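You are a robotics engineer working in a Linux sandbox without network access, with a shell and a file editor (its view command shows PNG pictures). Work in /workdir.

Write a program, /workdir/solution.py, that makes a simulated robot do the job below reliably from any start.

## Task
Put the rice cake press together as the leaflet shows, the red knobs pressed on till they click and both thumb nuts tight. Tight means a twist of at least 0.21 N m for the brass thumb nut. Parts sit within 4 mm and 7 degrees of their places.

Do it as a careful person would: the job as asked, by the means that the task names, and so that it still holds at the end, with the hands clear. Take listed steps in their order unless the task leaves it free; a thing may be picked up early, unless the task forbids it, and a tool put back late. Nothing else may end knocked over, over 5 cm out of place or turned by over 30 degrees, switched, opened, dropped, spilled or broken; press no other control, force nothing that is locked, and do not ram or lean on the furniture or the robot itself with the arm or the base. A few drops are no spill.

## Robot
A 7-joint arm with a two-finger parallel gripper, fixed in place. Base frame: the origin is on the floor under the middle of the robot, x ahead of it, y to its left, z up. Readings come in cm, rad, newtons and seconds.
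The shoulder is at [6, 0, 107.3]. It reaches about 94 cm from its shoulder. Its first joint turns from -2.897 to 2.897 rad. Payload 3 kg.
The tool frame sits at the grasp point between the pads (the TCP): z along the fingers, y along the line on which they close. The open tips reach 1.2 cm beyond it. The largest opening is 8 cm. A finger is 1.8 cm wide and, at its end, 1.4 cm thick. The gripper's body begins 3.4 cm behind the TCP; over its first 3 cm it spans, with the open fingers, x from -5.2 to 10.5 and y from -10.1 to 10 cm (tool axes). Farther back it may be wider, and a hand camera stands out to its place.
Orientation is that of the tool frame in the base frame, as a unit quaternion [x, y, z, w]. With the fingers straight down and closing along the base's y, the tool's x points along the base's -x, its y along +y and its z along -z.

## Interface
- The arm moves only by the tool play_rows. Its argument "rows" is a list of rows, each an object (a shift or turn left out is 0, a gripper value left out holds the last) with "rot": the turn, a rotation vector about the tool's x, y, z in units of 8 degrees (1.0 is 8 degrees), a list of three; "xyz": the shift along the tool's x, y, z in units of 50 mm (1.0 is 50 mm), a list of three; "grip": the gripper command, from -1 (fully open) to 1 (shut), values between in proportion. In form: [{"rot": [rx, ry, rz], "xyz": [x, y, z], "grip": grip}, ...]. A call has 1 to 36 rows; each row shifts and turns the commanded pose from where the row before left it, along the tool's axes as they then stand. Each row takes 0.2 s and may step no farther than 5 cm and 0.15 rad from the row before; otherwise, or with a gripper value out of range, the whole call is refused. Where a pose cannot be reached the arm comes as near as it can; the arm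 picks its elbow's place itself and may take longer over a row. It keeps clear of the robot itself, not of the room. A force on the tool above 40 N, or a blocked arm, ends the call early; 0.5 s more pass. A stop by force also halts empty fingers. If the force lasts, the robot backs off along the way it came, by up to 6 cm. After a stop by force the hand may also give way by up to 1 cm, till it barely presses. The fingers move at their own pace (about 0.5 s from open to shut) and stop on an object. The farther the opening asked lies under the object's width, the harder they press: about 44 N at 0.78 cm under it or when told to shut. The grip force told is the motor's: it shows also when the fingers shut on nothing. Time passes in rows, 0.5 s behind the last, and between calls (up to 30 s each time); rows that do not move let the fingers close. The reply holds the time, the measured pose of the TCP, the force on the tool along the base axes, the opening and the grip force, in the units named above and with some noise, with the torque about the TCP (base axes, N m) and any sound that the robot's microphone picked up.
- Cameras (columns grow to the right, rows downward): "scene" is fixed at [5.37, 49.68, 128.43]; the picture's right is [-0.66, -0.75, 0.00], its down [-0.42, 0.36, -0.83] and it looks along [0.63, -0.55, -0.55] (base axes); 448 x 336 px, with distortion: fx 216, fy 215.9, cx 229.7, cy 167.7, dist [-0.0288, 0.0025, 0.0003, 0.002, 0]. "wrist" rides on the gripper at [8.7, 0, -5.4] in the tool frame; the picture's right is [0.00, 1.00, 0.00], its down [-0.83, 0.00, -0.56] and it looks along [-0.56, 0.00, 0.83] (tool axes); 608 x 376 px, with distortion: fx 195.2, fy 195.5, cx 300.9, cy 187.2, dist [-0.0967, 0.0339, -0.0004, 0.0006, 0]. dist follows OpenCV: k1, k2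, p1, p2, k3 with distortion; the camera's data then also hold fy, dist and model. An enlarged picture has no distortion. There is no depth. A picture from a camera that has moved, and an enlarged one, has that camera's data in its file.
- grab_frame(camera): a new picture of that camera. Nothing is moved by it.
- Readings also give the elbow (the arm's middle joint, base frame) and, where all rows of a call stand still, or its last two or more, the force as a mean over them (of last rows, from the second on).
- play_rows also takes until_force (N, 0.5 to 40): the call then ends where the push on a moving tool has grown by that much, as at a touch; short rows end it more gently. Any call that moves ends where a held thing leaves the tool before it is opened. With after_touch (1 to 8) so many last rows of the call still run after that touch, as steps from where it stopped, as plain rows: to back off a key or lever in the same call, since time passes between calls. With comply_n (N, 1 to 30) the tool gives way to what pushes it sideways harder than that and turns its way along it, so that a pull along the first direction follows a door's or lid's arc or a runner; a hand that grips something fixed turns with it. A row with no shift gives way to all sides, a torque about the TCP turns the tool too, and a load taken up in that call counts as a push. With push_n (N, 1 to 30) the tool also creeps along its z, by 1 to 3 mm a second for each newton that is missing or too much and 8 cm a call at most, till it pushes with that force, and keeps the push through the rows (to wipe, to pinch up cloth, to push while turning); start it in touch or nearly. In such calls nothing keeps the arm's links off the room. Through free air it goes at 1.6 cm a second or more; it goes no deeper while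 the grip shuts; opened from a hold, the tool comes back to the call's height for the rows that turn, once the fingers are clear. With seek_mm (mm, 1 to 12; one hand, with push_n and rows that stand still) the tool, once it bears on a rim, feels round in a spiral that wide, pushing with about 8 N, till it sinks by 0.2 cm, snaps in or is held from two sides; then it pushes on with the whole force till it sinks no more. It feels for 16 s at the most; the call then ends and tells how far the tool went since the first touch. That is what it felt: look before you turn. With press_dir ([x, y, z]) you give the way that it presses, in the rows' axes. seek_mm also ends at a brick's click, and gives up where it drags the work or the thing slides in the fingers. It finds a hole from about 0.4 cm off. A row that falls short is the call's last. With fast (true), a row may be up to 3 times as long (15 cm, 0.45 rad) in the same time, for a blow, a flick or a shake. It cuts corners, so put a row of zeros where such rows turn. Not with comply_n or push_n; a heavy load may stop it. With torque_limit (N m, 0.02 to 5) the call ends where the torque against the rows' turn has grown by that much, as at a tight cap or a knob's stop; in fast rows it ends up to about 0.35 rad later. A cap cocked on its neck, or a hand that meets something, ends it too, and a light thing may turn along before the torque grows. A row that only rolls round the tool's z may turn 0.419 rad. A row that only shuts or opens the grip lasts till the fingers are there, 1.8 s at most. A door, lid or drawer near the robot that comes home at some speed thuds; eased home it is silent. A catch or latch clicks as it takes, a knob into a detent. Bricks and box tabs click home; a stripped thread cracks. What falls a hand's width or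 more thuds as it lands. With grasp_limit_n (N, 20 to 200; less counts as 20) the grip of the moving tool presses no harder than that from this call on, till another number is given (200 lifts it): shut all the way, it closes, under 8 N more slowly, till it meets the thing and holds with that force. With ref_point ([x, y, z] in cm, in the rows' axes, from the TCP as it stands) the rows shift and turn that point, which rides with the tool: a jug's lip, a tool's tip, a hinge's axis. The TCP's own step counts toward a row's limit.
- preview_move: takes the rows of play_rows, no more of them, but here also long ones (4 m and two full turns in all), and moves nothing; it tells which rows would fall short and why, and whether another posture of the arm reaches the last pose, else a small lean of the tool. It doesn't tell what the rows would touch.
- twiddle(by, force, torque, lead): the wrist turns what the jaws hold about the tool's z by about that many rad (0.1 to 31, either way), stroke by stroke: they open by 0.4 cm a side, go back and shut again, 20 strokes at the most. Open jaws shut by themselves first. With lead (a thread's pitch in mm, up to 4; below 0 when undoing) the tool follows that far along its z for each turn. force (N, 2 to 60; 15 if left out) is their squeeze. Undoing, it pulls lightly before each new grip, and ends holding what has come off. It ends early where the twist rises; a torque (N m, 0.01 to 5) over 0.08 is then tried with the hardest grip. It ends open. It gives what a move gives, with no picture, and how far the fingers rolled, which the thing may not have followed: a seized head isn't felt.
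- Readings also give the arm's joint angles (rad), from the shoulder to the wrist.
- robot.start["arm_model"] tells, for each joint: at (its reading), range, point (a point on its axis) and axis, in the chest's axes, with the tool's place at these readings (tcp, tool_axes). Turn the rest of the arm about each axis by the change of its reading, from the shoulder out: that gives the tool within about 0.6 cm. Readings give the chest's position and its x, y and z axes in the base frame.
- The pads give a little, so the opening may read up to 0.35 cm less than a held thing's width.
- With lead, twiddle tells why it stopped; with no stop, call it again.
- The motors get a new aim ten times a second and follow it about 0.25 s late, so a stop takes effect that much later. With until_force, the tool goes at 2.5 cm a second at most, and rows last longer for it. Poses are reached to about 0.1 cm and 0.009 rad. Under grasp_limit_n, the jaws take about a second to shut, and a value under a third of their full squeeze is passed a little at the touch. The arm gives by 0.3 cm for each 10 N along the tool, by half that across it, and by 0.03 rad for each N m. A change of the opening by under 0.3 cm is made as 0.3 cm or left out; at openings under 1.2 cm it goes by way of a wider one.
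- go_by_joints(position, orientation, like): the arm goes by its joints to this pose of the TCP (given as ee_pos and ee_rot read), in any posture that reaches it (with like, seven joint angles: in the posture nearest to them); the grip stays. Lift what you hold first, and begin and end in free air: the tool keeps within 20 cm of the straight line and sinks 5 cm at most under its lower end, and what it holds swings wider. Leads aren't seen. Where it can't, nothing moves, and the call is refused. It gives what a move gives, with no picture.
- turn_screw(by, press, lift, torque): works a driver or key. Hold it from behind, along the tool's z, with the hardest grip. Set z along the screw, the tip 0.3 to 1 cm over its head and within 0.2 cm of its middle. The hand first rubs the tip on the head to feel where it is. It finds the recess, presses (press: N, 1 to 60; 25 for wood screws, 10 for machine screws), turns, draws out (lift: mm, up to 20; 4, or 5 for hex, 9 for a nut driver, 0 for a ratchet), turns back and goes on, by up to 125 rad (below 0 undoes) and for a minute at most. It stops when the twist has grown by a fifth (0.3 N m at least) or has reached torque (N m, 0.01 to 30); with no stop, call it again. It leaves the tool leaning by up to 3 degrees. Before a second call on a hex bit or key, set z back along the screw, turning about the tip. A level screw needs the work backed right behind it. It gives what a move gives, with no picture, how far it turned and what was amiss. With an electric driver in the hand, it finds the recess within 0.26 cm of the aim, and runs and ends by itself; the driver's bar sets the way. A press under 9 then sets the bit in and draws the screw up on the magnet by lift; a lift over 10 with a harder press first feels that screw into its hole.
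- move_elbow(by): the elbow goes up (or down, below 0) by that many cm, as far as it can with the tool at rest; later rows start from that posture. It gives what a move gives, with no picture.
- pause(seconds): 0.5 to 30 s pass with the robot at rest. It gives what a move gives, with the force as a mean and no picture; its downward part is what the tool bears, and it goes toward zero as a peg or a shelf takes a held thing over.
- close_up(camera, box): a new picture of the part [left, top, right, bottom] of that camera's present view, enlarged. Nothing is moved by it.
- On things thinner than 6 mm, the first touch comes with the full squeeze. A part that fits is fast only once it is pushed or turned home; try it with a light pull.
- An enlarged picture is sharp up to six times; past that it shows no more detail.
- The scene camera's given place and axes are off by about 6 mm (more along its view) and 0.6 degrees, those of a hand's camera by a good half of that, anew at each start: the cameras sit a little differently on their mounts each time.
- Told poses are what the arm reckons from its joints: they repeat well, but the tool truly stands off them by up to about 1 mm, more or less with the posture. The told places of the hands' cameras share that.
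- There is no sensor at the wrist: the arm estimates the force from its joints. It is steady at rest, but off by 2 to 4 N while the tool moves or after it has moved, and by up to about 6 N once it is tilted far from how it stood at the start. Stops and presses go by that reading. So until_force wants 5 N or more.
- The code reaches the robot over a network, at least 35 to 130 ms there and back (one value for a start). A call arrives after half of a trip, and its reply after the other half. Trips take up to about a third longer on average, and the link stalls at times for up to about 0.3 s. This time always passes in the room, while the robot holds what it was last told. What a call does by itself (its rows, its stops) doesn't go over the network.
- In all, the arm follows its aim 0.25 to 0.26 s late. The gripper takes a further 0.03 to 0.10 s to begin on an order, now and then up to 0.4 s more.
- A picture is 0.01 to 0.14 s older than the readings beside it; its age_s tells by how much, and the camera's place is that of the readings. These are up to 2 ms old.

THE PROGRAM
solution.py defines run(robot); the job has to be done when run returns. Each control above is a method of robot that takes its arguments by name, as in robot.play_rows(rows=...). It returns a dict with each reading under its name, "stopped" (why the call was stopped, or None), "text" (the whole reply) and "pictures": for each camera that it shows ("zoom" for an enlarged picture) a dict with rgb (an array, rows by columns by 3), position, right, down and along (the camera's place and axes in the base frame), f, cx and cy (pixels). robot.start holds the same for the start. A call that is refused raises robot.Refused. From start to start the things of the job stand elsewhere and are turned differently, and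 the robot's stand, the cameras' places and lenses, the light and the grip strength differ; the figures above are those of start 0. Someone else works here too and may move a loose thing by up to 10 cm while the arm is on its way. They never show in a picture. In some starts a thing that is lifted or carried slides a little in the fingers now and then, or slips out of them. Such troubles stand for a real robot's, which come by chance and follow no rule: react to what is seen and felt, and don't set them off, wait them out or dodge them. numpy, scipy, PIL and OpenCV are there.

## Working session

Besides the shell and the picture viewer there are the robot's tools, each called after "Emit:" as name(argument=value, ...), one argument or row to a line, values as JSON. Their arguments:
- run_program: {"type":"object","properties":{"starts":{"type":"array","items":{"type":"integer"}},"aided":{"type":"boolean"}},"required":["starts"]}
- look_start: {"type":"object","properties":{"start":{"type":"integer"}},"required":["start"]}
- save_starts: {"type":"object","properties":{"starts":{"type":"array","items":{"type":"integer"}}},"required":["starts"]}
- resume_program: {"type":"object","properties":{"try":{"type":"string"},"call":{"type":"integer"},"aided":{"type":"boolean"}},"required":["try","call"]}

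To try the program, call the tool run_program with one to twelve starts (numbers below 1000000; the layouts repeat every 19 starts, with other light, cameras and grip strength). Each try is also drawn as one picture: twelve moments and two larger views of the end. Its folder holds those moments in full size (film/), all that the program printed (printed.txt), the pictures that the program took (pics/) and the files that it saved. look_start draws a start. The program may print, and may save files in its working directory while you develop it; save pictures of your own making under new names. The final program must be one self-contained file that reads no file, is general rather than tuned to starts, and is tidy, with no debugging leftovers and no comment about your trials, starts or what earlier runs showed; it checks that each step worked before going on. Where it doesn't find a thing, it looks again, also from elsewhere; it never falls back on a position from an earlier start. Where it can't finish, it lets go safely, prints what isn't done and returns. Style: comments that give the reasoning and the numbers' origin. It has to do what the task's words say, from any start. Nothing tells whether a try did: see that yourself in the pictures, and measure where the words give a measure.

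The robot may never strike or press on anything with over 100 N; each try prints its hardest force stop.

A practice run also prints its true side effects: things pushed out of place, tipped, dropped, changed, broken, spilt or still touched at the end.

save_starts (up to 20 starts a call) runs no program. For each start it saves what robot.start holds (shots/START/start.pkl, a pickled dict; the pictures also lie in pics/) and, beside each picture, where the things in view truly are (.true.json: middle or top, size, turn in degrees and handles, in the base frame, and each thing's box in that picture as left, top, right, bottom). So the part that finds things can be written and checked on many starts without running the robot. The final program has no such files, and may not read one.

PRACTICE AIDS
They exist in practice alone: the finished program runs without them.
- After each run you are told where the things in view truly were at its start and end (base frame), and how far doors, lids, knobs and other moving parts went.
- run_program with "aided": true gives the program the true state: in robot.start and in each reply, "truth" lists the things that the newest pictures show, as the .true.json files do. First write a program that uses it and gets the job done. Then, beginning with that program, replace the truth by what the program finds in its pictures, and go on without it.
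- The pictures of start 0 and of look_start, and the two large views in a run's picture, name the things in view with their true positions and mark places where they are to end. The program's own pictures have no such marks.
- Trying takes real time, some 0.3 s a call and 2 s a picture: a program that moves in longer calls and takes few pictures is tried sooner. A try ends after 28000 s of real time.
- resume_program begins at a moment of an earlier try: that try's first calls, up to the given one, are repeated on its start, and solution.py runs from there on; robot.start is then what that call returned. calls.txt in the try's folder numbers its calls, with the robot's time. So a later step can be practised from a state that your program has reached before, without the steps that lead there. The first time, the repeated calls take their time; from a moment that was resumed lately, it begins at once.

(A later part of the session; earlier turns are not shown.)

```bash
cd /workdir; cat src/60_arm.py src/70_scout.py
```

```text
# ---------------------------------------------------------------- the arm and its camera

class Trouble(Exception):
    """A step did not go as planned; it can be tried again after a new look."""


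SHORT = "the arm fell short"


def line(start, goal, step, least=1):
    """Poses on the straight way from one pose to another, a row apart."""
    turn = (start.turn.inv() * goal.turn).as_rotvec()
    count = max(least, int(np.ceil(max(np.linalg.norm(goal.place - start.place) / step, np.linalg.norm(turn) / 0.12))))
    return [Pose(start.place + f * (goal.place - start.place), start.turn * Rotation.from_rotvec(f * turn))
            for f in np.arange(1, count + 1) / count]


def swing(start, goal):
    """Poses on a way round the shoulder, on which the last joint stays within its range."""
    ends = np.array([[azimuth(p.place), flat_distance(p.place, SHOULDER), p.place[2], twist(p)] for p in (start, goal)])
    leans = [about_z(-p.yaw) * p.turn for p in (start, goal)]
    lean = (leans[0].inv() * leans[1]).as_rotvec()
    change = ends[1] - ends[0]
    length = np.linalg.norm([np.radians(change[0]) * ends[:, 1].max(), change[1], change[2]])
    count = max(1, int(np.ceil(max(length / 3.5, (np.radians(abs(change[0] + change[3])) + np.linalg.norm(lean)) / 0.13))))
    poses = []
    for f in np.arange(count + 1) / count:
        around, out, z, twisted = ends[0] + f * change
        poses.append(Pose(at_height(SHOULDER + out * heading(around), z),
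                          about_z(around + twisted) * leans[0] * Rotation.from_rotvec(f * lean)))
    return poses


class Arm:
    """Moves the tool. Each move is reckoned from the pose last read, so no error adds up."""

    def __init__(self, robot, room):
        self.robot, self.room = robot, room
        self.load = None                    # the thing in the fingers
        self.hold = None                    # its pose in the tool frame
        self.heard = ""
        self.stalled = False                # whether the last twiddle ended at a rising twist
        self.read(robot.start)

    def read(self, reply):
        self.reply = reply
        self.pose = Pose(reply["ee_pos"], Rotation.from_quat(reply["ee_rot"]))
        self.opening = float(reply["grip_width"])
        self.heard += f" {reply.get('heard', '')}"
        log_reply(reply)  #dbg
        return reply["stopped"]

    def follow(self, poses, rest=0, opening=None, **options):
        """Goes through the poses, a row each, and rests; returns why it was stopped, or None."""
        way = [self.pose]
        for goal in poses + [poses[-1] if poses else self.pose] * rest:
            way += line(way[-1], goal, 4.8)
        steps = [a.inv() * b for a, b in zip(way, way[1:])]
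        rows = [{"xyz": (step.place / 5).tolist(), "rot": (step.turn.as_rotvec(degrees=True) / 8).tolist()} for step in steps]
        if opening is not None:
            rows[0]["grip"] = float(np.clip(1 - opening / 4, -1, 1))
        for first in range(0, len(rows), 36):
            stopped = self.read(self.robot.play_rows(rows=rows[first:first + 36], **options))
            if stopped:
                return stopped
            if poses and np.linalg.norm(self.pose.place - way[min(first + 36, len(rows))].place) > 0.8:
                return SHORT
        return None

    def grip(self, opening):
        self.follow([], rest=3, opening=opening)

    def holding(self):
        return self.opening > GRIPS[self.load.kind][0] - 0.5

    def check(self, stopped):
        """Raises if the load is gone or a free move was stopped."""
        if self.load is not None and not self.holding():
            raise Trouble(f"the {self.load.kind} slipped out")
        if stopped:
            raise Trouble(f"a move was stopped: {stopped}")

    def move(self, goal, step=3.0, rest=0, **options):
        self.check(self.follow(line(self.pose, goal, step), rest, **options))

    def rise(self, by, step=1.0):
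        self.move(self.pose.shifted(by * UP), step)

    def push(self, force, rows, **options):
        """Presses straight down with this force for so many rows."""
        self.follow([], rest=rows, push_n=force, press_dir=self.pose.turn.inv().apply(-UP).tolist(), **options)
        self.check(None)

    def twiddle(self, **options):
        self.stalled = bool(self.read(self.robot.twiddle(**options)))

    def back_out(self):
        """Goes slowly straight up, off whatever the hand or its load is on or next to."""
        for _ in range(10):
            self.follow(line(self.pose, within_reach(self.pose.shifted(2.0 * UP)), 0.4))
            if self.gaps([self.pose])[0] > 0.5:
                break

    def gaps(self, poses, opening=None):
        """The room left round the hand, its fingers and its load at these poses."""
        boxes = finger_boxes(self.opening if opening is None else opening)
        if self.load is not None:
            points = self.hold.apply(SHELLS[self.load.kind])
            boxes.append((points.min(0), points.max(0)))
        room = self.room.without([self.load])
        return np.minimum(room.gaps(poses, HAND), room.gaps(poses, boxes, arm=False))

    def route(self, goal, opening):
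        """Up, across and down, no higher than it takes to pass everything by 1.5 cm.

        Keeping low spares a part a long fall if it slips.
        """
        way = swing(self.pose, goal)
        # Where the way begins or ends close to something, it need not keep farther off than that.
        spare = np.clip(self.gaps([self.pose, goal], opening).min() - 0.1, 0.3, 1.5) if len(way) < 4 else 1.5
        floor = min(self.pose.place[2], goal.place[2])
        while True:
            across = [within_reach(Pose(at_height(p.place, max(p.place[2], floor)), p.turn)) for p in way]
            easy = floor > TABLE + 25 or max(abs(wrist_roll(pose)) for pose in across) < 45
            if floor > LEAFLET_TOP + 12 or easy and self.gaps(across, opening).min() > spare:
                break
            floor += 1.5
        ends = [line(a, b, 3.0) if np.linalg.norm(a.place - b.place) > 0.01 else []
                for a, b in ((self.pose, across[0]), (across[-1], goal))]
        log("travel", goal.place, round(twist(goal)), "floor", round(floor, 1))  #dbg
        # A row of rest at each corner keeps the arm from cutting it.
        return ends[0] + ends[0][-1:] + across[1:] + across[-1:] * bool(ends[1]) + ends[1]

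    def travel(self, goal, rest=0, opening=None):
        for _ in range(3):
            stopped = self.follow(self.route(goal, max(self.opening, opening or 0.0)), rest, opening)
            if stopped != SHORT:
                break
            log("SHORT", self.reply["text"].replace("\n", " | "))  #dbg
            self.read(self.robot.move_elbow(by=20.0))       # a joint is at its end if the elbow has swung out
        self.check(stopped)

    def settle(self, goal, probes=((0.0, 0.0, 0.0),), within=0.03):
        """Creeps to a pose until the `probes` (tool frame) lie `within` their places, seen from above.

        The joints stick and then jump by some 0.5 mm, so this takes a few tries.
        """
        for attempt in range(12):
            miss = np.linalg.norm((self.pose.apply(probes) - goal.apply(probes))[:, :2], axis=1).max()
            if miss < within * (1 + attempt / 10) and abs(self.pose.place[2] - goal.place[2]) < 0.12:
                break
            share = 1.0 if miss > 0.15 else 0.6
            step = self.pose.inv() * goal
            self.move(self.pose.nudged(share * np.append(step.place, step.turn.as_rotvec())), rest=1)
        log("settled", attempt, round(miss, 3))  #dbg

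    def lower(self, z, step=0.1, force=7.0):
        """Goes straight down until the TCP is at `z` or meets something; returns what is left of the way."""
        if self.pose.place[2] > z:
            self.follow(line(self.pose, Pose(at_height(self.pose.place, z), self.pose.turn), step), until_force=force)
            self.check(None)
        return self.pose.place[2] - z


class Eye:
    """The hand camera. The arm has to be at rest for a picture, which is up to 0.14 s old."""

    # as told: it looks at the fingers at 34.2 degrees
    TOLD = Pose([8.66, 0.0, -5.37], Rotation.from_euler("zy", [90.0, -34.2], degrees=True))

    def __init__(self, robot, arm):
        self.robot, self.arm = robot, arm
        self.lens = robot.start["pictures"]["wrist"]
        self.mount = self.TOLD
        self.wood = wood_colour(self.lens["rgb"])

    def view(self, picture):
        # The picture gives the hand's turn more finely than the readings do.
        tool = Pose(self.arm.pose.place, (told_pose(picture) * self.TOLD.inv()).turn)
        return View(picture, tool * self.mount, self.wood, tool)

    def part(self, box):
        return self.view(self.robot.close_up(camera="wrist", box=[float(b) for b in box])["pictures"]["zoom"])

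    def between(self):
        """An enlarged picture of what is between and under the fingers."""
        return self.part([140, 60, 464, 345] if self.arm.opening > 4.5 else [190, 60, 414, 345])

    def whole(self):
        return self.view(self.robot.grab_frame(camera="wrist")["pictures"]["wrist"])

    def on(self, points, margin=1.0):
        """An enlarged picture that holds these points with a margin, as far as the camera sees them."""
        lens = View(self.lens, self.arm.pose * self.mount, self.wood)
        points = (np.reshape(points, (-1, 1, 3)) + margin * np.vstack([np.eye(3), -np.eye(3)])).reshape(-1, 3)
        size = np.array(lens.image.shape[1::-1], float)
        pixels = np.clip(lens.project(points), 0, size)
        half = size / 2 * np.clip((np.ptp(pixels, axis=0) / size).max(), 1 / 6, 0.75)
        middle = np.clip((pixels.min(0) + pixels.max(0)) / 2, half, size - half)
        return self.part([*(middle - half), *(middle + half)])

    def above(self, place, turn, height):
        """The tool's pose that puts the camera `height` over a place."""
        return Pose(place + height * UP - turn.apply(self.mount.place), turn)


# ---------------------------------------------------------------- keeping track of the table

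class Scout:
    """Finds the parts, and finds them again when they have been moved."""

    def __init__(self, robot, arm, eye, room):
        self.robot, self.arm, self.eye, self.room = robot, arm, eye, room
        self.base = None
        self.surveys = 0
        self.bench = None                   # where the plate lay at first, with y away from the robot

    def find_plate(self):
        """Looks for the green plate in the first pictures, then in a sweep round the robot."""
        def views():
            yield self.eye.view(self.robot.start["pictures"]["wrist"])
            scene = self.robot.start["pictures"]["scene"]
            yield View(scene, told_pose(scene), wood_colour(scene["rgb"]))
            for around in (20, -30, 70, -80, 120):
                self.arm.travel(Pose(at_height(SHOULDER + 50 * heading(around), 108), hand_down(around, -5)), rest=2)
                yield self.eye.whole()

        for view in views():
            guesses = slab_guesses(Plan([view], SHOULDER, TABLE + 1, 95, 0.3), "plate")
            if guesses:
                place = guesses[0].place
                return standing(place, wrap(guesses[0].yaw, azimuth(place) - 180, 180))
        raise Trouble("the green plate is nowhere to be seen")

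    def overview(self, shift=0.0):
        """Pictures of the whole bench from 42 cm up, over the leaflet's top, overlapping by half."""
        turn = hand_down(self.bench.yaw + 180, -24)
        places = [self.bench.apply([x + shift, 5.0 - shift, 0.0]) for x in (-50, -28, -6, 16, 38)]
        if flat_distance(places[-1], self.arm.pose.place) < flat_distance(places[0], self.arm.pose.place):
            places.reverse()
        views = []
        for place in places:
            self.arm.travel(within_reach(self.eye.above(place, turn, 42.0), 2.0), rest=2)
            views.append(self.eye.part([114, 8, 494, 243]))     # all above the fingers, 44 degrees each way
        keep("overview", views)  #dbg
        return views

    def map_table(self, views, rough=False):
        """Notes the table, the base, the bars and the leaflet; `rough` leaves out the check by their edges."""
        room = self.room
        plan = Plan(views, self.bench.place, TABLE + 1.1, 70, 0.25 if rough else 0.15)
        room.table = find_table(plan, self.bench.place)
        room.things = []
        for kind in ("base", "plate") if rough else ("base", "plate", "press bar", "top bar"):
            guesses = [guess for guess in slab_guesses(plan, kind) if depth_in(room.table, guess.place) > 0]
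            pose = guesses[0] if rough and guesses else best_fit(views, kind, guesses)
            if pose is not None:
                room.things.append(Thing(kind, standing(pose.place, wrap(pose.yaw, self.bench.yaw - 90, 180))))
            elif kind in ("base", "plate"):
                raise Trouble(f"the {kind} is nowhere to be seen")
        self.base = room.things[0]
        plan = Plan(views, self.bench.place, TABLE, 75, 0.25)
        room.leaflets = find_leaflets(plan, self.base.pose, room.table)
        room.clutter = find_clutter(plan)
        log("leaflets", [(self.base.pose.inv().apply(p.place), round(p.yaw - self.base.pose.yaw), round(w)) for p, w in room.leaflets])  #dbg

    def calibrate(self, more_views):
        """The camera sits some millimetres off its told place; the parts have less than one of play."""
        plate = self.room.loose("plate")[0]
        views = []
        # Turning the hand all round shows the camera's shift; two heights and tilts tell its lean
        # from that, and both ends of the plate its turn about the fingers.
        for x, twisted, tilt, height in ((13, 165, -10, 20), (-13, 120, -25, 30), (13, 70, 0, 24),
                                         (-13, 20, 5, 20), (13, -30, -25, 30), (-13, -75, -10, 24)):
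            place = plate.pose.apply([x, 0.0, 1.0])
            self.arm.travel(self.clear_of_all(self.eye.above(place, hand_down(azimuth(place) + twisted, tilt), height)),
                            rest=2)
            views.append(self.eye.part([152, 0, 456, 188]))
        keep("cal", views)  #dbg
        mount, pose, support = calibrate(views, self.eye.mount, plate.pose)
        log("mount", (self.eye.TOLD.inv() * mount).place * 10, (self.eye.TOLD.inv() * mount).turn.as_rotvec() * 1e3, support)  #dbg
        if support < 0.6:
            raise Trouble("the pictures of the plate do not agree")
        self.eye.mount, plate.pose = mount, pose
        for view in more_views:
            view.camera = view.tool * mount

    def explore(self):
        self.bench = self.find_plate()
        views = self.overview()
        self.map_table(views, rough=True)
        self.calibrate(views)
        self.map_table(views)
        self.notice(views, 45.0)
        log("found", [(t.kind, round(t.score, 2)) for t in self.room.things])  #dbg

    def survey(self):
        """Looks over the whole bench again, each time from a little elsewhere."""
        room = self.room
        self.surveys += 1
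        views = self.overview((0.0, 7.0, -7.0)[self.surveys % 3])
        plan = Plan(views, self.bench.place, TABLE + 1.1, 70, 0.15)
        for kind in ("base", "plate", "press bar", "top bar"):
            known = next((thing for thing in room.things if thing.kind == kind), None)
            if known is not None and known.fitted and kind != "base":
                continue
            guesses = [guess for guess in slab_guesses(plan, kind) if depth_in(room.table, guess.place) > 0]
            pose = best_fit(views, kind, guesses + [known.pose] * (known is not None))
            if pose is None:
                continue
            if kind == "base":
                if flat_distance(pose.place, known.pose.place) > 0.3:
                    self.move_press(standing(pose.place, wrap(pose.yaw, known.pose.yaw - 90, 180)))
            elif known is None:
                room.things.append(Thing(kind, pose))
            else:
                known.pose = pose
        self.notice(views, 45.0)

    def clear_of_all(self, pose, away=UP):
        """The pose, raised and drawn in until the hand is within reach and 2 cm from everything."""
        while self.arm.gaps([within_reach(pose, 1.0)])[0] < 2.0:
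            pose = pose.shifted(away)
        return within_reach(pose, 1.0)

    def notice(self, views, half, middle=None):
        """Brings the loose round parts up to date with what these views show."""
        room = self.room
        for kind, (count, _, height) in ROUND.items():
            if sum(thing.kind == kind and thing.fitted for thing in room.things) == count:
                continue
            foot = TABLE + SLABS["holder"][2] * (kind == "tube")
            sights = [(place, score, flat_distance(place, view.place) / (view.place[2] - foot))
                      for view in views
                      for place, score in find_round(view, kind, foot, view.place if middle is None else middle, half)
                      if depth_in(room.table, place) > 0 and not room.hides(place + height * UP, view.place)]
            seen = []
            for place, _, _ in sorted(sights, key=lambda sight: sight[2]):      # the steepest view places it best
                if all(flat_distance(place, thing.pose.place) > 2.0 for thing in seen):
                    scores = [score for p, score, _ in sights if flat_distance(p, place) < 2.0]
                    seen.append(Thing(kind, standing(place), max(scores)))
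            log("seen", kind, [(self.bench.inv().apply(t.pose.place)[:2].round(), round(t.score, 2)) for t in seen])  #dbg
            self.merge(kind, [thing for thing in seen if thing.score > 0.75], views)
        # The holder is known by the two tubes on its pegs.
        tubes = [thing.pose.place for thing in room.loose("tube")]
        if len(tubes) == 2 and abs(flat_distance(*tubes) - 6.0) < 1.0:
            room.things = room.without(room.loose("holder")).things
            room.things.append(Thing("holder", standing(at_height(np.mean(tubes, 0), TABLE), bearing(tubes[1] - tubes[0]))))

    def merge(self, kind, seen, views):
        """Takes in new sightings. Parts that are too many then have gone from where they were."""
        room = self.room
        unseen = [thing for thing in room.loose(kind) if thing is not self.arm.load]
        for new in seen:
            old = min(unseen, key=lambda thing: flat_distance(thing.pose.place, new.pose.place), default=None)
            if old is not None and flat_distance(old.pose.place, new.pose.place) < 2.0:
                old.pose, old.score = standing(at_height(new.pose.place, old.pose.place[2])), new.score
                unseen.remove(old)
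            else:
                room.things.append(new)

        def trust(thing):
            missed = thing in unseen and any(view.shows(thing.pose.place) for view in views)
            return thing.score - missed + 9 * (thing.fitted or thing is self.arm.load)

        for thing in sorted((t for t in room.things if t.kind == kind), key=trust, reverse=True)[ROUND[kind][0]:]:
            room.things.remove(thing)

    def locate(self, thing, grasp):
        """Looks at a loose part and its surroundings from over its grasp, and measures where it is."""
        kind, top = thing.kind, thing.pose.place + height_of(thing.kind) * UP
        if kind in SLABS:                   # a bar has to lie along the picture's long side
            pose = self.eye.above(top, hand_down(wrap(thing.pose.yaw + 90, azimuth(top) - 90, 180), -20), 28.0)
        else:
            pose = Pose(top + 18.0 * UP, hand_down(grasp.yaw, np.clip(grasp.tilt, -22, 0)))
        self.arm.travel(self.clear_of_all(pose), rest=2, opening=8.0)
        view = self.eye.on(thing.points(), 11.0)
        keep("locate " + kind, [view])  #dbg
        self.notice([view], 16.0, top)
        if kind in SLABS:
            guesses = slab_guesses(Plan([view], top, TABLE + 1.1, 30, 0.12), kind)
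            pose = best_fit([view], kind, [guess for guess in guesses if depth_in(self.room.table, guess.place) > 0])
            if pose is None:
                raise Trouble(f"the {kind} is not where it was")
            thing.pose = pose
        if thing not in self.room.things:
            raise Trouble(f"the {kind} is not where it was")
        pose, support = fit([view], kind, thing.pose, (0, 1, 5) if kind in SLABS else (0, 1), shifts_in(X, Y, 0.6, 0.05))
        log("located", kind, pose.place, round(pose.yaw, 2), round(support, 2))  #dbg
        if support < 0.45:
            self.room.things.remove(thing)
            raise Trouble(f"the {kind} is not where it was")
        thing.pose = pose

    def measure(self, feature, pose, turn, aside=np.zeros(3)):
        """Looks down on a feature of the press; returns where it is."""
        height = {"cup": 1.0, "pin": 7.4}.get(feature) or height_of(feature)
        top = pose.place + height * UP
        # The picture ends 10 degrees behind the fingers' direction, so a hand that leans forward stands back.
        hand = Pose(top, turn)
        sight = UP - np.tan(np.radians(max(hand.tilt + 3.0, 0.0))) * heading(hand.yaw)
        self.arm.travel(self.clear_of_all(self.eye.above(top + aside + 12.0 * sight, turn, 0.0), sight), rest=2)
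        view = self.eye.on(top, 3.2 if feature in ("cup", "ring") else 1.5)
        found, support = fit([view], feature, pose, (0, 1), shifts_in(X, Y, 0.7, 0.04))
        log("measured", feature, found.place, (found.place - pose.place)[:2], round(support, 2), "from", (view.place - top).round(1))  #dbg
        if support < 0.45:
            raise Trouble(f"a {feature} of the press is not where it was")
        return found

    def measure_posts(self, turn):
        """Places the base by the tips of its posts. The look goes past the side of a bar in the hand."""
        base = self.base
        ends = sorted(POST_X, key=lambda x: flat_distance(base.pose.apply([x, 0, 0]), self.arm.pose.place))
        tips = {x: self.measure("post", base.pose * Pose([x, 0, 0]), turn, -8.0 * base.pose.axis(1)).place for x in ends}
        left, right = (tips[x] for x in POST_X)
        log("posts apart", round(flat_distance(left, right), 3))  #dbg
        if abs(flat_distance(left, right) - 2 * POST_X[1]) > 0.15:
            raise Trouble("the posts' places do not agree")
        self.move_press(standing((left + right) / 2, bearing(right - left)))

    def move_press(self, pose):
        """Notes a new pose of the base and of all that is fitted to it."""
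        change = pose * self.base.pose.inv()
        for thing in self.room.things:
            if thing.fitted:
                thing.pose = change * thing.pose
```

```bash
cd /workdir; cat src/80_job.py
```

```text
# ---------------------------------------------------------------- handling parts

class Hands:
    """Takes parts up and sets them down."""

    def __init__(self, arm, eye, scout):
        self.arm, self.eye, self.scout, self.room = arm, eye, scout, arm.room
        self.sight = None                   # where in the tool frame the camera last saw the load

    def take(self, thing, choose):
        """Looks at a loose part and picks it up by the grasp that `choose` gives for what is seen."""
        arm, kind = self.arm, thing.kind
        self.scout.locate(thing, choose())
        grasp = choose()
        if grasp is None:
            raise Trouble(f"the hand has no room at the {kind}")
        log("grasp", kind, round(twist(grasp)), round(grasp.tilt), round(span(grasp), 1))  #dbg
        thing.pose = standing(thing.pose.place, grasp.yaw)      # it looks the same from there
        # With the tips just over the part, a last look tells whether it is still there.
        arm.travel(grasp.shifted((height_of(kind) - GRIPS[kind][1] + 0.5) * UP), rest=2, opening=gape(kind))
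        pose, support = fit([self.eye.between()], kind, thing.pose, (0, 1), shifts_in(X, Y, 0.5, 0.05))
        log("last look", (thing.pose.inv() * pose).place, round(support, 2))  #dbg
        if support < 0.3 or flat_distance(pose.place, thing.pose.place) > 0.3:
            raise Trouble(f"the {kind} has moved")
        arm.settle(Pose(at_height(grasp.place, arm.pose.place[2]), grasp.turn), within=0.08)
        if arm.lower(grasp.place[2], 0.3, 8.0) > 0.25:
            raise Trouble(f"the fingers met something on the way to the {kind}")
        arm.settle(grasp, within=0.06)
        arm.grip(0.0)
        log("gripped", kind, arm.opening, arm.reply["finger_force"])  #dbg
        if not -0.4 < arm.opening - GRIPS[kind][0] < 0.3:
            raise Trouble(f"the fingers did not close on the {kind}")
        # The pads have centred the part and turned it parallel to themselves.
        hold = arm.pose.inv() * thing.pose
        arm.load = thing
        arm.hold = Pose(hold.place * [1, 0, 1], Rotation.from_rotvec(hold.turn.as_rotvec() * Y))
        self.sight = self.see_load(arm.hold)
        arm.rise(4.0 if kind == "tube" else 1.5)                # off its peg, or off the table

    def see_load(self, hold):
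        """The pose in the tool frame at which the camera sees the part in the fingers."""
        kind = self.arm.load.kind
        view = self.eye.between()
        expected = view.tool * hold
        free = (0, 1, 2) if kind == "knob" else (0, 1, 2, 4)    # a knob's outline hardly shows its lean
        pose, support = fit([view], kind, expected, free, shifts_in(expected.axis(0), expected.axis(2), 0.8, 0.05))
        change = expected.inv() * pose  #dbg
        log("hold", kind, change.place, change.turn.as_rotvec(degrees=True)[1].round(1), round(support, 2), self.arm.opening)  #dbg
        return view.tool.inv() * pose

    def check_hold(self):
        """Sees whether the part has slid in the fingers, and allows for it."""
        arm = self.arm
        sight = self.see_load(self.sight)
        # Its distance from the camera is the least sure, so only a shift across the picture counts.
        eye = self.eye.mount.place
        points = edges_of(arm.load.kind, self.sight.inv().apply(eye))[:, 0]
        rays = [pose.apply(points) - eye for pose in (self.sight, sight)]
        shift = np.mean(np.linalg.norm(np.cross(*rays), axis=1) / np.linalg.norm(rays[0], axis=1))
        log("shift", round(shift, 2), "SLID" * int(shift > 0.12))  #dbg
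        if shift > 0.12:
            arm.hold, self.sight = sight * self.sight.inv() * arm.hold, sight

    def set_aside(self, later):
        """Stands the part in the hand on a free spot, where the hand also has room in the room `later`."""
        arm, thing = self.arm, self.arm.load
        room, kind = self.room.without([thing]), thing.kind
        self.check_hold()
        others = cKDTree(np.vstack([room.points(), later.points()])[:, :2])
        spots = [self.scout.bench.apply([x, y, 0.0]) for x in range(-51, 52, 3) for y in range(-18, 28, 3)]
        spots = [spot for spot in spots if 40 < flat_distance(spot, SHOULDER) < 72 and depth_in(room.table, spot) > 6
                 and others.query(spot[:2])[0] > 5.5 and room.leaflet_gap(spot) > 8]
        spots.sort(key=lambda spot: flat_distance(spot, arm.pose.place) - 6 * min(others.query(spot[:2])[0], 12.0))
        for spot in [thing.pose] if kind in SLABS else map(standing, spots):    # a bar goes back where it lay
            tool, mark = best_pose(room, kind, spot, arm.hold, twist(arm.pose))
            if mark > 0 and (kind in SLABS or all(best_pose(r, kind, spot, hold_for(kind, 0))[1] > 1 for r in (room, later))):
                break
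        else:
            raise Trouble("there is no free spot on the table")
        arm.travel(tool.shifted(1.0 * UP))
        left = arm.lower(tool.place[2] - 0.1)
        log("aside", kind, spot.place, round(left, 2))  #dbg
        thing.pose = standing(at_height((arm.pose * arm.hold).place, TABLE), tool.yaw)
        self.let_go()
        self.withdraw(kind)

    def let_go(self):
        kind, self.arm.load = self.arm.load.kind, None
        self.arm.grip(gape(kind))

    def withdraw(self, kind):
        self.arm.rise(max(height_of(kind) - GRIPS[kind][1] + 0.8, 2.0), 0.6)


# ---------------------------------------------------------------- the job

# what a round part goes onto, and the height of that thing's foot over the table
TARGETS = {"ring": ("cup", 1.3), "tamper": ("ring", 1.3), "tube": ("post", 0.0), "knob": ("pin", 1.3),
           "nut": ("post", 0.0)}
SEATED = {"tamper": "stem", "nut": "wheel"}     # parts that look different on their seats
LEAD = 1.25                                 # mm, the pitch of the posts' M8 thread
TIGHT = 0.32                                # N m: the 0.21 asked for and the 0.1 that a reading may be off


class Job:
    def __init__(self, robot):
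        self.robot = robot
        self.room = Room()
        self.arm = Arm(robot, self.room)
        self.eye = Eye(robot, self.arm)
        self.scout = Scout(robot, self.arm, self.eye, self.room)
        self.hands = Hands(self.arm, self.eye, self.scout)

    def seat(self, kind, x):
        return self.scout.base.pose * Pose([x, 0.0, STEPS[kind][2]])

    def room_for(self, kind):
        """The room with the press built up to this kind of part, and without the loose parts."""
        room = self.room.without([thing for thing in self.room.things if thing.kind in STEPS])
        for other in list(STEPS)[:list(STEPS).index(kind) + 1]:
            room.things += [Thing(other, self.seat(other, x)) for x in STEPS[other][0]]
        return room

    # ------------------------------------------------------------ getting hold of the next part

    def move_aside(self, thing):
        self.hands.take(thing, lambda: any_grasp(self.room, thing, twist(self.arm.pose)))
        self.hands.set_aside(self.room_for(thing.kind))

    def fetch_early(self):
        """Moves the parts that the growing press would shut in, such as between itself and the leaflet."""
        for thing in [thing for kind in ROUND for thing in self.room.loose(kind)]:
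            if (thing in self.room.things and flat_distance(thing.pose.place, self.scout.base.pose.place) < 32
                    and any_grasp(self.room_for(thing.kind), thing) is None and any_grasp(self.room, thing) is not None):
                log("EARLY", thing.kind, thing.pose.place)  #dbg
                self.move_aside(thing)

    def in_the_way(self, thing):
        """A loose part that has to go before the hand can get at this one, or None."""
        near = sorted((other for kind in ROUND for other in self.room.loose(kind) if other is not thing),
                      key=lambda other: flat_distance(other.pose.place, thing.pose.place))[:6]
        for count in (1, 2, 3):
            for group in itertools.combinations(near, count):
                if any_grasp(self.room.without(group), thing) is not None:
                    for other in group:
                        if any_grasp(self.room, other) is not None:
                            return other
        return None

    def fetch(self, kind, x):
        """Picks up a part of this kind so that it can go to its seat, if need be by way of a better spot."""
        room, seat = self.room, self.seat(kind, x)
        for _ in range(5):
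            things = sorted(room.loose(kind), key=lambda thing: flat_distance(thing.pose.place, SHOULDER))
            if not things:
                raise Trouble(f"no {kind} is to be seen")
            for thing in things:
                if grasp_for_seat(room, thing, seat) is not None:
                    return self.hands.take(thing, lambda: grasp_for_seat(room, thing, seat, twist(self.arm.pose)))
            movable = itertools.chain((thing for thing in things if kind in ROUND and any_grasp(room, thing) is not None),
                                      filter(None, map(self.in_the_way, things)))
            thing = next(movable, None)
            if thing is None:
                break
            log("ASIDE for", kind, thing.kind, thing.pose.place)  #dbg
            self.move_aside(thing)
        raise Trouble(f"the hand cannot get at any {kind}")

    # ------------------------------------------------------------ fitting it

    def aim(self, kind, x):
        """Measures the seat of the part in the hand and goes over it; returns the tool's pose with the part home."""
        arm, scout = self.arm, self.scout
        seat = self.seat(kind, x)
        tool, mark = best_pose(self.room.without([arm.load]), kind, lowest(kind, seat), arm.hold, twist(arm.pose))
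        if tool is None:
            raise Trouble(f"the seat of the {kind} is out of reach")
        if kind in SLABS:
            scout.measure_posts(tool.turn)
            seat = self.seat(kind, x)
            seat = standing(seat.place, wrap(seat.yaw, tool.yaw - 90, 180))
        else:
            feature, foot = TARGETS[kind]
            found = scout.measure(feature, scout.base.pose * Pose([x, 0.0, foot]), tool.turn)
            seat = standing(at_height(found.place, seat.place[2]), tool.yaw)
        log("aim", kind, round(twist(tool)), round(tool.tilt), round(mark, 2))  #dbg
        _, meets, home = STEPS[kind]
        arm.travel((seat * arm.hold.inv()).shifted((meets[0] - home + 1.5) * UP), rest=2)
        self.hands.check_hold()
        return seat * arm.hold.inv()

    def slide(self, goal, z):
        """Lowers the part along what it is on until the TCP is at `z`; returns what is left of the way.

        Rubbing can stop the arm too, so it goes on for as long as it gains ground.
        """
        arm = self.arm
        while arm.pose.place[2] - z > 0.1:
            before = arm.pose.place[2]
            arm.follow(line(arm.pose, Pose(at_height(goal.place, z), goal.turn), 0.4), until_force=10.0)
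            arm.check(None)
            if before - arm.pose.place[2] < 0.15:
                break
        return arm.pose.place[2] - z

    def thread(self, kind, goal, level):
        """Gets the part in the hand onto what it meets `level` over its seat; returns the goal as it was felt."""
        arm = self.arm
        probes = arm.hold.apply([[x, 0.0, 0.0] for x in (POST_X if kind in SLABS else (0.0,))])
        over, inside = level + (0.35 if kind in SLABS else 0.2), goal.place[2] + level - 0.45
        if arm.pose.place[2] < inside:
            return goal
        self.slide(goal, goal.place[2] + over)
        arm.settle(goal.shifted(over * UP), probes, 0.06 if kind in SLABS else 0.03 if kind == "ring" else 0.045)
        left = arm.lower(inside, 0.07)
        log("thread", kind, round(level, 1), "left", round(left, 2), "moved", (arm.pose.place - goal.place)[:2] @ about_z(goal.yaw).as_matrix()[:2, :2], arm.reply["force"], arm.reply["moment"])  #dbg
        if left < 0.2:
            return goal
        arm.push(8.0, 3, seek_mm=3.0)
        # The hand gives way to torque while it seeks; it is set straight again about the part.
        part, seat = arm.pose * arm.hold, goal * arm.hold
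        log("SOUGHT", kind, (seat.inv() * part).place, (seat.inv() * part).turn.as_rotvec(degrees=True), arm.reply["stopped"])  #dbg
        if part.place[2] - seat.place[2] > level - 0.25:
            raise Trouble(f"the {kind} did not go on")
        goal = goal.shifted(at_height(part.place - seat.place, 0.0))
        arm.move(goal.shifted((part.place[2] - seat.place[2]) * UP), 0.1, rest=1)
        return goal

    def height_over(self, kind, seat):
        """How high over its seat the part under the hand is seen to be, or None if it is not seen."""
        seat = standing(seat.place, self.arm.pose.yaw)
        pose, support = fit([self.eye.between()], SEATED.get(kind, kind), seat, (1, 2),
                            shifts_in(seat.axis(1), UP, 1.2, 0.05))
        log("after", kind, (seat.inv() * pose).place, round(support, 2))  #dbg
        return pose.place[2] - seat.place[2] if support > 0.3 else None

    def put(self, kind, x):
        """Brings the part in the hand to its seat and lets go; a nut only as far as its thread."""
        arm, thing = self.arm, self.arm.load
        _, meets, home = STEPS[kind]
        goal = self.aim(kind, x)
        for meet in meets:
            goal = self.thread(kind, goal, meet - home)
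        seat = goal * arm.hold
        # It goes down as far as the hand has room, and slides what is left.
        stops = [goal.shifted(z * UP) for z in np.arange(0.0, 3.0, 0.2)]
        stop = stops[int(np.argmax(self.room.without([thing]).gaps(stops, HAND) > 0.35))]
        self.slide(goal, stop.place[2] + (1.1 if kind == "nut" else 0.4))
        left = arm.lower(stop.place[2] - 0.05, 0.1)
        log("home", kind, round(stop.place[2] - goal.place[2], 2), round(left, 2), arm.reply["force"])  #dbg
        # A nut's thread takes 0.75 cm over its seat, and a knob's catch 0.15 cm.
        play = 0.35 + {"nut": 0.75, "knob": 0.15}.get(kind, 0.0)
        if left > play:
            raise Trouble(f"the {kind} sticks on its way down")
        if kind == "knob":
            self.press()
        self.hands.let_go()
        height = self.height_over(kind, seat)
        if height is None or height > play:
            raise Trouble(f"the {kind} is not seen on its seat")
        thing.pose, thing.fitted = seat, True
        if kind != "nut":
            self.hands.withdraw(kind)
        return thing

    def press(self):
        """Presses on the knob, harder step by step, until it clicks."""
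        arm = self.arm
        for force in (10.0, 15.0, 20.0, 25.0, 30.0):
            if "snap" not in arm.heard:
                arm.push(force, 8)
                log("press", force, arm.pose.place[2], arm.reply["force"])  #dbg
        arm.push(2.0, 5)

    def twist_of(self, tool):
        """The twist that the nut between the jaws withstands.

        The reading drifts with the joints' angles, so the same turn is made with open jaws first.
        """
        arm = self.arm
        readings = []
        for opening in (gape("nut"), 0.0):
            arm.move(tool, rest=1)
            arm.grip(opening)
            for turn in (0.06, 0.12, 0.18, 0.24):
                arm.move(tool.nudged(np.append(np.zeros(5), turn)), rest=2)
                readings.append(arm.reply["moment"][2])
        arm.grip(gape("nut"))
        log("twist", readings)  #dbg
        return max(np.subtract(readings[4:], readings[:4]))

    def screw(self, nut):
        """Turns down the nut, which is on its thread, until it is seen on the bar and felt to be tight."""
        arm = self.arm
        for _ in range(8):
            tool = standing(nut.pose.place, arm.pose.yaw) * hold_for("nut", 0).inv()
            if flat_distance(arm.pose.place, tool.place) > 0.5 or arm.pose.place[2] > tool.place[2] + 1.5:
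                tool = best_pose(self.room.without([nut]), "nut", nut.pose, hold_for("nut", 0))[0]
                arm.travel(tool.shifted(3.0 * UP), rest=2, opening=gape("nut"))
            height = self.height_over("nut", nut.pose)
            if height is None:
                raise Trouble("the nut is not seen on its post")
            tool = tool.shifted(max(height, 0.0) * UP)
            arm.settle(tool, within=0.05)
            if height < 0.15 and arm.stalled and self.twist_of(tool) > TIGHT:
                return self.hands.withdraw("nut")
            arm.twiddle(by=31.0, force=15.0, torque=0.3, lead=LEAD)
        raise Trouble("the nut does not get tight")

    # ------------------------------------------------------------ the whole of it

    def recover(self):
        """Gets the hand out and empty, and looks over the table anew."""
        arm = self.arm
        if arm.load is not None and not arm.holding():
            self.room.things.remove(arm.load)
            arm.load = None
        if arm.load is None:
            arm.grip(min(arm.opening + 1.0, 8.0))
        arm.back_out()
        if arm.load is not None:
            self.hands.set_aside(self.room_for(arm.load.kind))
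        self.scout.survey()

    def insist(self, action):
        """Does something, anew after each trouble."""
        for attempt in range(6):
            try:
                if attempt:
                    self.recover()
                return action()
            except Trouble as trouble:
                print(f"{trouble}; trying again")
                log("TROUBLE", trouble, self.arm.pose.place, self.arm.opening)  #dbg
                last = trouble
        raise last

    def fit_part(self, kind, x):
        self.fetch_early()
        self.fetch(kind, x)
        self.arm.heard = ""
        return self.put(kind, x)

    def step(self, kind, x):
        thing = self.insist(lambda: self.fit_part(kind, x))
        if kind == "nut":
            self.insist(lambda: self.screw(thing))
```

```bash
cd /workdir; cat dev/tail.py dev/build.py dev/lib.py dev/lg.sh dev/mkstate.py; ls runs; ls shots; df -h /workdir | tail -1; nproc; free -g
```

```text
# ================================================================ development only
import pickle, time, os, sys, traceback, json
np.set_printoptions(suppress=True, linewidth=250, precision=2)
DEV = dict(calls=0, t=0.0, n=0, f=None)

def log(*a):
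    if DEV['f'] is None: DEV['f'] = open('log.txt', 'w')
    print('%4d %5.0f' % (DEV['calls'], DEV['t']), *a, file=DEV['f'], flush=True)

def log_reply(r):
    DEV['t'] = r['t']
    extra = {k: v for k, v in r.items() if k not in ('stopped', 'text', 't', 'ee_pos', 'ee_rot', 'force', 'moment', 'grip_width', 'finger_force', 'joint angles', 'elbow', "joints allow a turn about the tool's z of", 'chest position', 'chest axes', 'pictures', 'arm_model', 'truth', 'mean force')}
    extra = {k: v for k, v in extra.items() if 'times; it has' not in k and not k.startswith('stopped in')}
    if r['stopped'] or extra: log('   !', (r['stopped'] or '')[:70], r['ee_pos'], r['force'], r['grip_width'], extra)

def tilt_of(p): return float(np.degrees(np.arcsin(p.axis(2) @ heading(p.yaw))))

def slim(v):
    w = View.__new__(View); w.__dict__.update(v.__dict__); w.image = np.clip(v.image * 80, 0, 255).astype(np.uint8); return w.__dict__ | dict(camera=(v.camera.place, v.camera.turn.as_quat()), tool=(v.tool.place, v.tool.turn.as_quat()))

def keep(tag, views):
    os.makedirs('views', exist_ok=True)
    pickle.dump([slim(v) for v in views], open('views/%04d_%s.pkl' % (DEV['calls'], tag.replace(' ', '_')), 'wb'))

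_fit = fit
def fit(views, kind, pose, free, *a, **k):
    out = _fit(views, kind, pose, free, *a, **k)
    if len(a) < 2:
        os.makedirs('fits', exist_ok=True); v = views[0]
        im = (v.image * np.array([160, 120, 76]) * .85).clip(0, 255).astype(np.uint8)[..., ::-1].copy()
        for p in Trace(v, kind, out[0]).pixels: cv2.circle(im, (int(round(p[0])), int(round(p[1]))), 1, (255, 0, 255), -1)
        name = 'fits/%04d_%s_%s' % (DEV['calls'], sys._getframe(1).f_code.co_name, kind.replace(' ', ''))
        cv2.imwrite(name + '.jpg', im)
        pickle.dump((slim(v), kind, (pose.place, pose.turn.as_quat()), (out[0].place, out[0].turn.as_quat()), out[1]), open(name + '.pkl', 'wb'))
    return out

class Counted:
    def __init__(s, r): s.r = r; s.start = r.start
    def __getattr__(s, name):
        f = getattr(s.r, name)
        def g(**k):
            DEV['calls'] += 1
            return f(**k)
        return g

def P(p): return None if p is None else (p.place, p.turn.as_quat())
def UN(p): return None if p is None else Pose(p[0], Rotation.from_quat(p[1]))
def save(job, name):
    r = job.room; os.makedirs('state', exist_ok=True)
    pickle.dump(dict(calls=DEV['calls'], things=[{**t.__dict__, 'pose': P(t.pose)} for t in r.things], leaflets=[(P(p), w) for p, w in r.leaflets], clutter=r.clutter, table=r.table,
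                     mount=P(job.eye.mount), wood=job.eye.wood, lens=job.eye.lens, bench=P(job.scout.bench)), open('state/%s.pkl' % name, 'wb'))
    log('=====', name)

def load(robot, path):
    d = pickle.load(open(path, 'rb')); DEV['calls'] = d['calls']
    robot.start = dict(robot.start, pictures=dict(wrist=d['lens']))
    job = Job(robot); r = job.room
    for t in d['things']:
        th = Thing(t['kind'], None); th.__dict__.update(t); th.pose = UN(t['pose']); r.things.append(th)
    r.leaflets = [(UN(p), w) for p, w in d['leaflets']]; r.clutter = d['clutter']; r.table = d['table']
    job.eye.mount = UN(d['mount']); job.eye.wood = d['wood']; job.scout.bench = UN(d['bench']); job.scout.base = [t for t in r.things if t.kind == 'base'][0]
    return job

def run(robot):
    robot = Counted(robot); t0 = time.time()
    names = [(k, i, x) for k in STEPS for i, x in enumerate(STEPS[k][0])]
    try:
        if RESUME:
            job = load(robot, RESUME); first = os.path.basename(RESUME)[:-4]
            names = names[[k.replace(' ', '') + str(i) for k, i, x in names].index(first):]
        else:
            job = Job(robot); job.scout.explore()
        for k, i, x in names:
            save(job, k.replace(' ', '') + str(i))
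            if UNTIL == k.replace(' ', '') + str(i): break
            job.step(k, x)
    except Exception as e:
        log(traceback.format_exc()); print('FAILED', repr(e))
    log('real', round(time.time() - t0), 'cpu', round(time.process_time()))
import glob, sys, re
args = dict(a.split('=') for a in sys.argv[1:] if '=' in a)
src = ''.join(open(f).read() for f in sorted(glob.glob('/workdir/src/*.py')))
if 'final' in sys.argv:
    src = ''.join(l for l in src.splitlines(True) if not l.rstrip().endswith('#dbg'))
else:
    src += open('/workdir/dev/tail.py').read() + '\nRESUME = %r\nUNTIL = %r\n' % (args.get('resume') and '/workdir/runs/%s/state/%s.pkl' % tuple(args['resume'].split(':')), args.get('until'))
    if 'exp' in args: src += open('/workdir/dev/%s.py' % args['exp']).read()
open('/workdir/solution.py', 'w').write(src); compile(src, 'solution.py', 'exec')
import glob, pickle, sys, os, json, time
sys.path.insert(0,'/workdir/dev')
from truth import truth
from mont import mont
log=lambda *a: print(*a)
for f in sorted(glob.glob('/workdir/src/*.py')): exec(compile(open(f).read(),f,'exec'),globals())
np.set_printoptions(suppress=True,linewidth=200,precision=3)
S=[0,1,3,4,5,7,8,9,11,14,15,18]
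M0=Pose([8.66,0,-5.37],Rotation.from_matrix(np.array([[0,1,0],[-.827,0,-.5622],[-.5622,0,.827]]).T))
def survey(s): return pickle.load(open(f'/workdir/runs/010_start{s}/survey.pkl','rb'))
def frame(s):
    g=[t for t in truth(s) if 'green' in t['name']][0]; c=np.array(g['centre']); y=g['yaw']+90
    if heading(y)@c<0: y+=180
    return c,wrap(y)
def show(img): return (img*np.array([160,120,76])).clip(0,255).astype(np.uint8)[...,::-1].copy()
def mkview(p,r,mount,wood):
    t=told_pose(p)*M0.inv()
    if r is not None: t=Pose(r['ee_pos'],t.turn)
    return View(p,t*mount,wood,t)
def overlay(v,kind,pose,k=1):
    im=show(v.image); im=cv2.resize(im,None,fx=k,fy=k,interpolation=cv2.INTER_CUBIC); t=Trace(v,kind,pose)
    for p in t.pixels: cv2.circle(im,tuple(np.round((p+.5)*k-.5).astype(int).tolist()),1,(255,0,255),-1)
    return im
def unslim(d):
    v=View.__new__(View); v.__dict__.update(d); v.image=d['image'].astype(np.float32)/80
    v.camera=Pose(d['camera'][0],Rotation.from_quat(d['camera'][1])); v.tool=Pose(d['tool'][0],Rotation.from_quat(d['tool'][1])); return v
def views(run,tag,i=0): return [unslim(d) for d in pickle.load(open(sorted(glob.glob(f'/workdir/runs/{run}/views/*{tag}*.pkl'))[i],'rb'))]
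def UN(p): return Pose(p[0],Rotation.from_quat(p[1]))
def state(run,name='plate0'): return pickle.load(open(f'/workdir/runs/{run}/state/{name}.pkl','rb'))
def loadfit(f):
    v,kind,p0,p1,s=pickle.load(open(f,'rb')); return unslim(v),kind,UN(p0),UN(p1),s
#!/bin/bash
d=$(ls -d /workdir/runs/$1* | tail -1)
grep -v -E "travel|seen |settled|^  File|^    .*[~^]|^$" $d/log.txt | cut -c1-${2:-220}
from lib import *
keep=lambda *a:None
os.makedirs('/workdir/states',exist_ok=True)
def P(p): return (p.place,p.turn.as_quat())
log=lambda *a:None
for s in S:
    L=survey(s); wood=wood_colour(L[2][1]['rgb']); c,y=frame(s)
    g=[t for t in truth(s) if 'green' in t['name']][0]
    vs=[mkview(p,r,M0,wood) for t,p,r in L if t=='survey']; cal=[mkview(p,r,M0,wood) for t,p,r in L if t=='cal']
    m,pl,sup=calibrate(cal,M0,standing(at_height(c,73),g['yaw']))
    for v in vs: v.camera=v.tool*m
    class A: load=None
    room=Room(); sc=Scout(None,A,None,room); sc.bench=standing(at_height(c,73),y-90)
    sc.map_table(vs); sc.notice(vs,45.0)
    print(s,round(sup,2),{k:sum(t.kind==k for t in room.things) for k in [*SLABS,*ROUND]},len(room.leaflets))
    pickle.dump(dict(things=[{**t.__dict__,'pose':P(t.pose)} for t in room.things],leaflets=[(P(p),w) for p,w in room.leaflets],clutter=room.clutter,table=room.table,bench=P(sc.bench)),open(f'/workdir/states/{s}.pkl','wb'))
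002_start1
003_start0
004_start0
005_start0
006_start0
007_start0
008_start9
009_start13
010_start0
010_start1
010_start11
010_start14
010_start15
010_start18
010_start3
010_start4
010_start5
010_start7
010_start8
010_start9
011_start0
012_start13
013_start13
014_start13
015_start13
016_start13
017_start13
018_start13
019_start13
020_start13
021_start13
022_start13
023_start13
024_start13
025_start13
026_start13
027_start13
028_start13
029_start13
0
1
10
11
12
13
14
15
16
17
18
2
3
4
5
6
7
8
9
/dev/vda        252G  2.0G   80G   3% /
2
               total        used        free      shared  buff/cache   available
Mem:               3           0           3           0           0           3
Swap:              0           0           0
```

```bash
cd /workdir; python3 dev/build.py until=plate0; cat dev/truth.py dev/mont.py; ls runs/029_start13 runs/010_start0
```

```text
import json, numpy as np
def truth(s):
    th={}
    for c in ('scene','wrist'):
        for t in json.load(open(f'/workdir/shots/{s%19}/pics/000_{c}.true.json'))['things']:
            th[(t['name'],tuple(t['centre']))]=t
    return list(th.values())
if __name__=='__main__':
    for s in range(19):
        l=sorted([(round(float(np.hypot(t['centre'][0]-6,t['centre'][1])),1),round(float(np.linalg.norm(np.array(t['centre'])-[6,0,107.3])),1),t['name'].split()[-1]) for t in truth(s)],reverse=True)
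        print(s,[x for x in l if x[0]>77],[x for x in l if x[2]=='base'])
import sys, numpy as np, cv2
def mont(files, out, cols=3, w=608, h=376, flip=False):
    ims=[]
    for f in files:
        a=cv2.imread(f) if isinstance(f,str) else f
        if flip: a=a[::-1,::-1]
        s=min(w/a.shape[1],h/a.shape[0]); a=cv2.resize(a,None,fx=s,fy=s,interpolation=cv2.INTER_AREA if s<1 else cv2.INTER_CUBIC)
        c=np.zeros((h,w,3),np.uint8); c[:a.shape[0],:a.shape[1]]=a[:h,:w]
        if isinstance(f,str): cv2.putText(c,f.split('/')[-1][:-4][:30],(3,14),0,.45,(0,255,255),1)
        ims.append(c)
    while len(ims)%cols: ims.append(ims[0]*0)
    cv2.imwrite(out,np.vstack([np.hstack(ims[i:i+cols]) for i in range(0,len(ims),cols)]))
if __name__=='__main__':
    cols=int(sys.argv[2]); sc=float(sys.argv[3]); mont(sys.argv[4:],sys.argv[1],cols,int(608*sc),int(376*sc))
runs/010_start0:
calls.txt
film
film.png
pics
printed.txt
solution.py
survey.pkl

runs/029_start13:
calls.txt
film
film.png
log.txt
pics
printed.txt
solution.py
```

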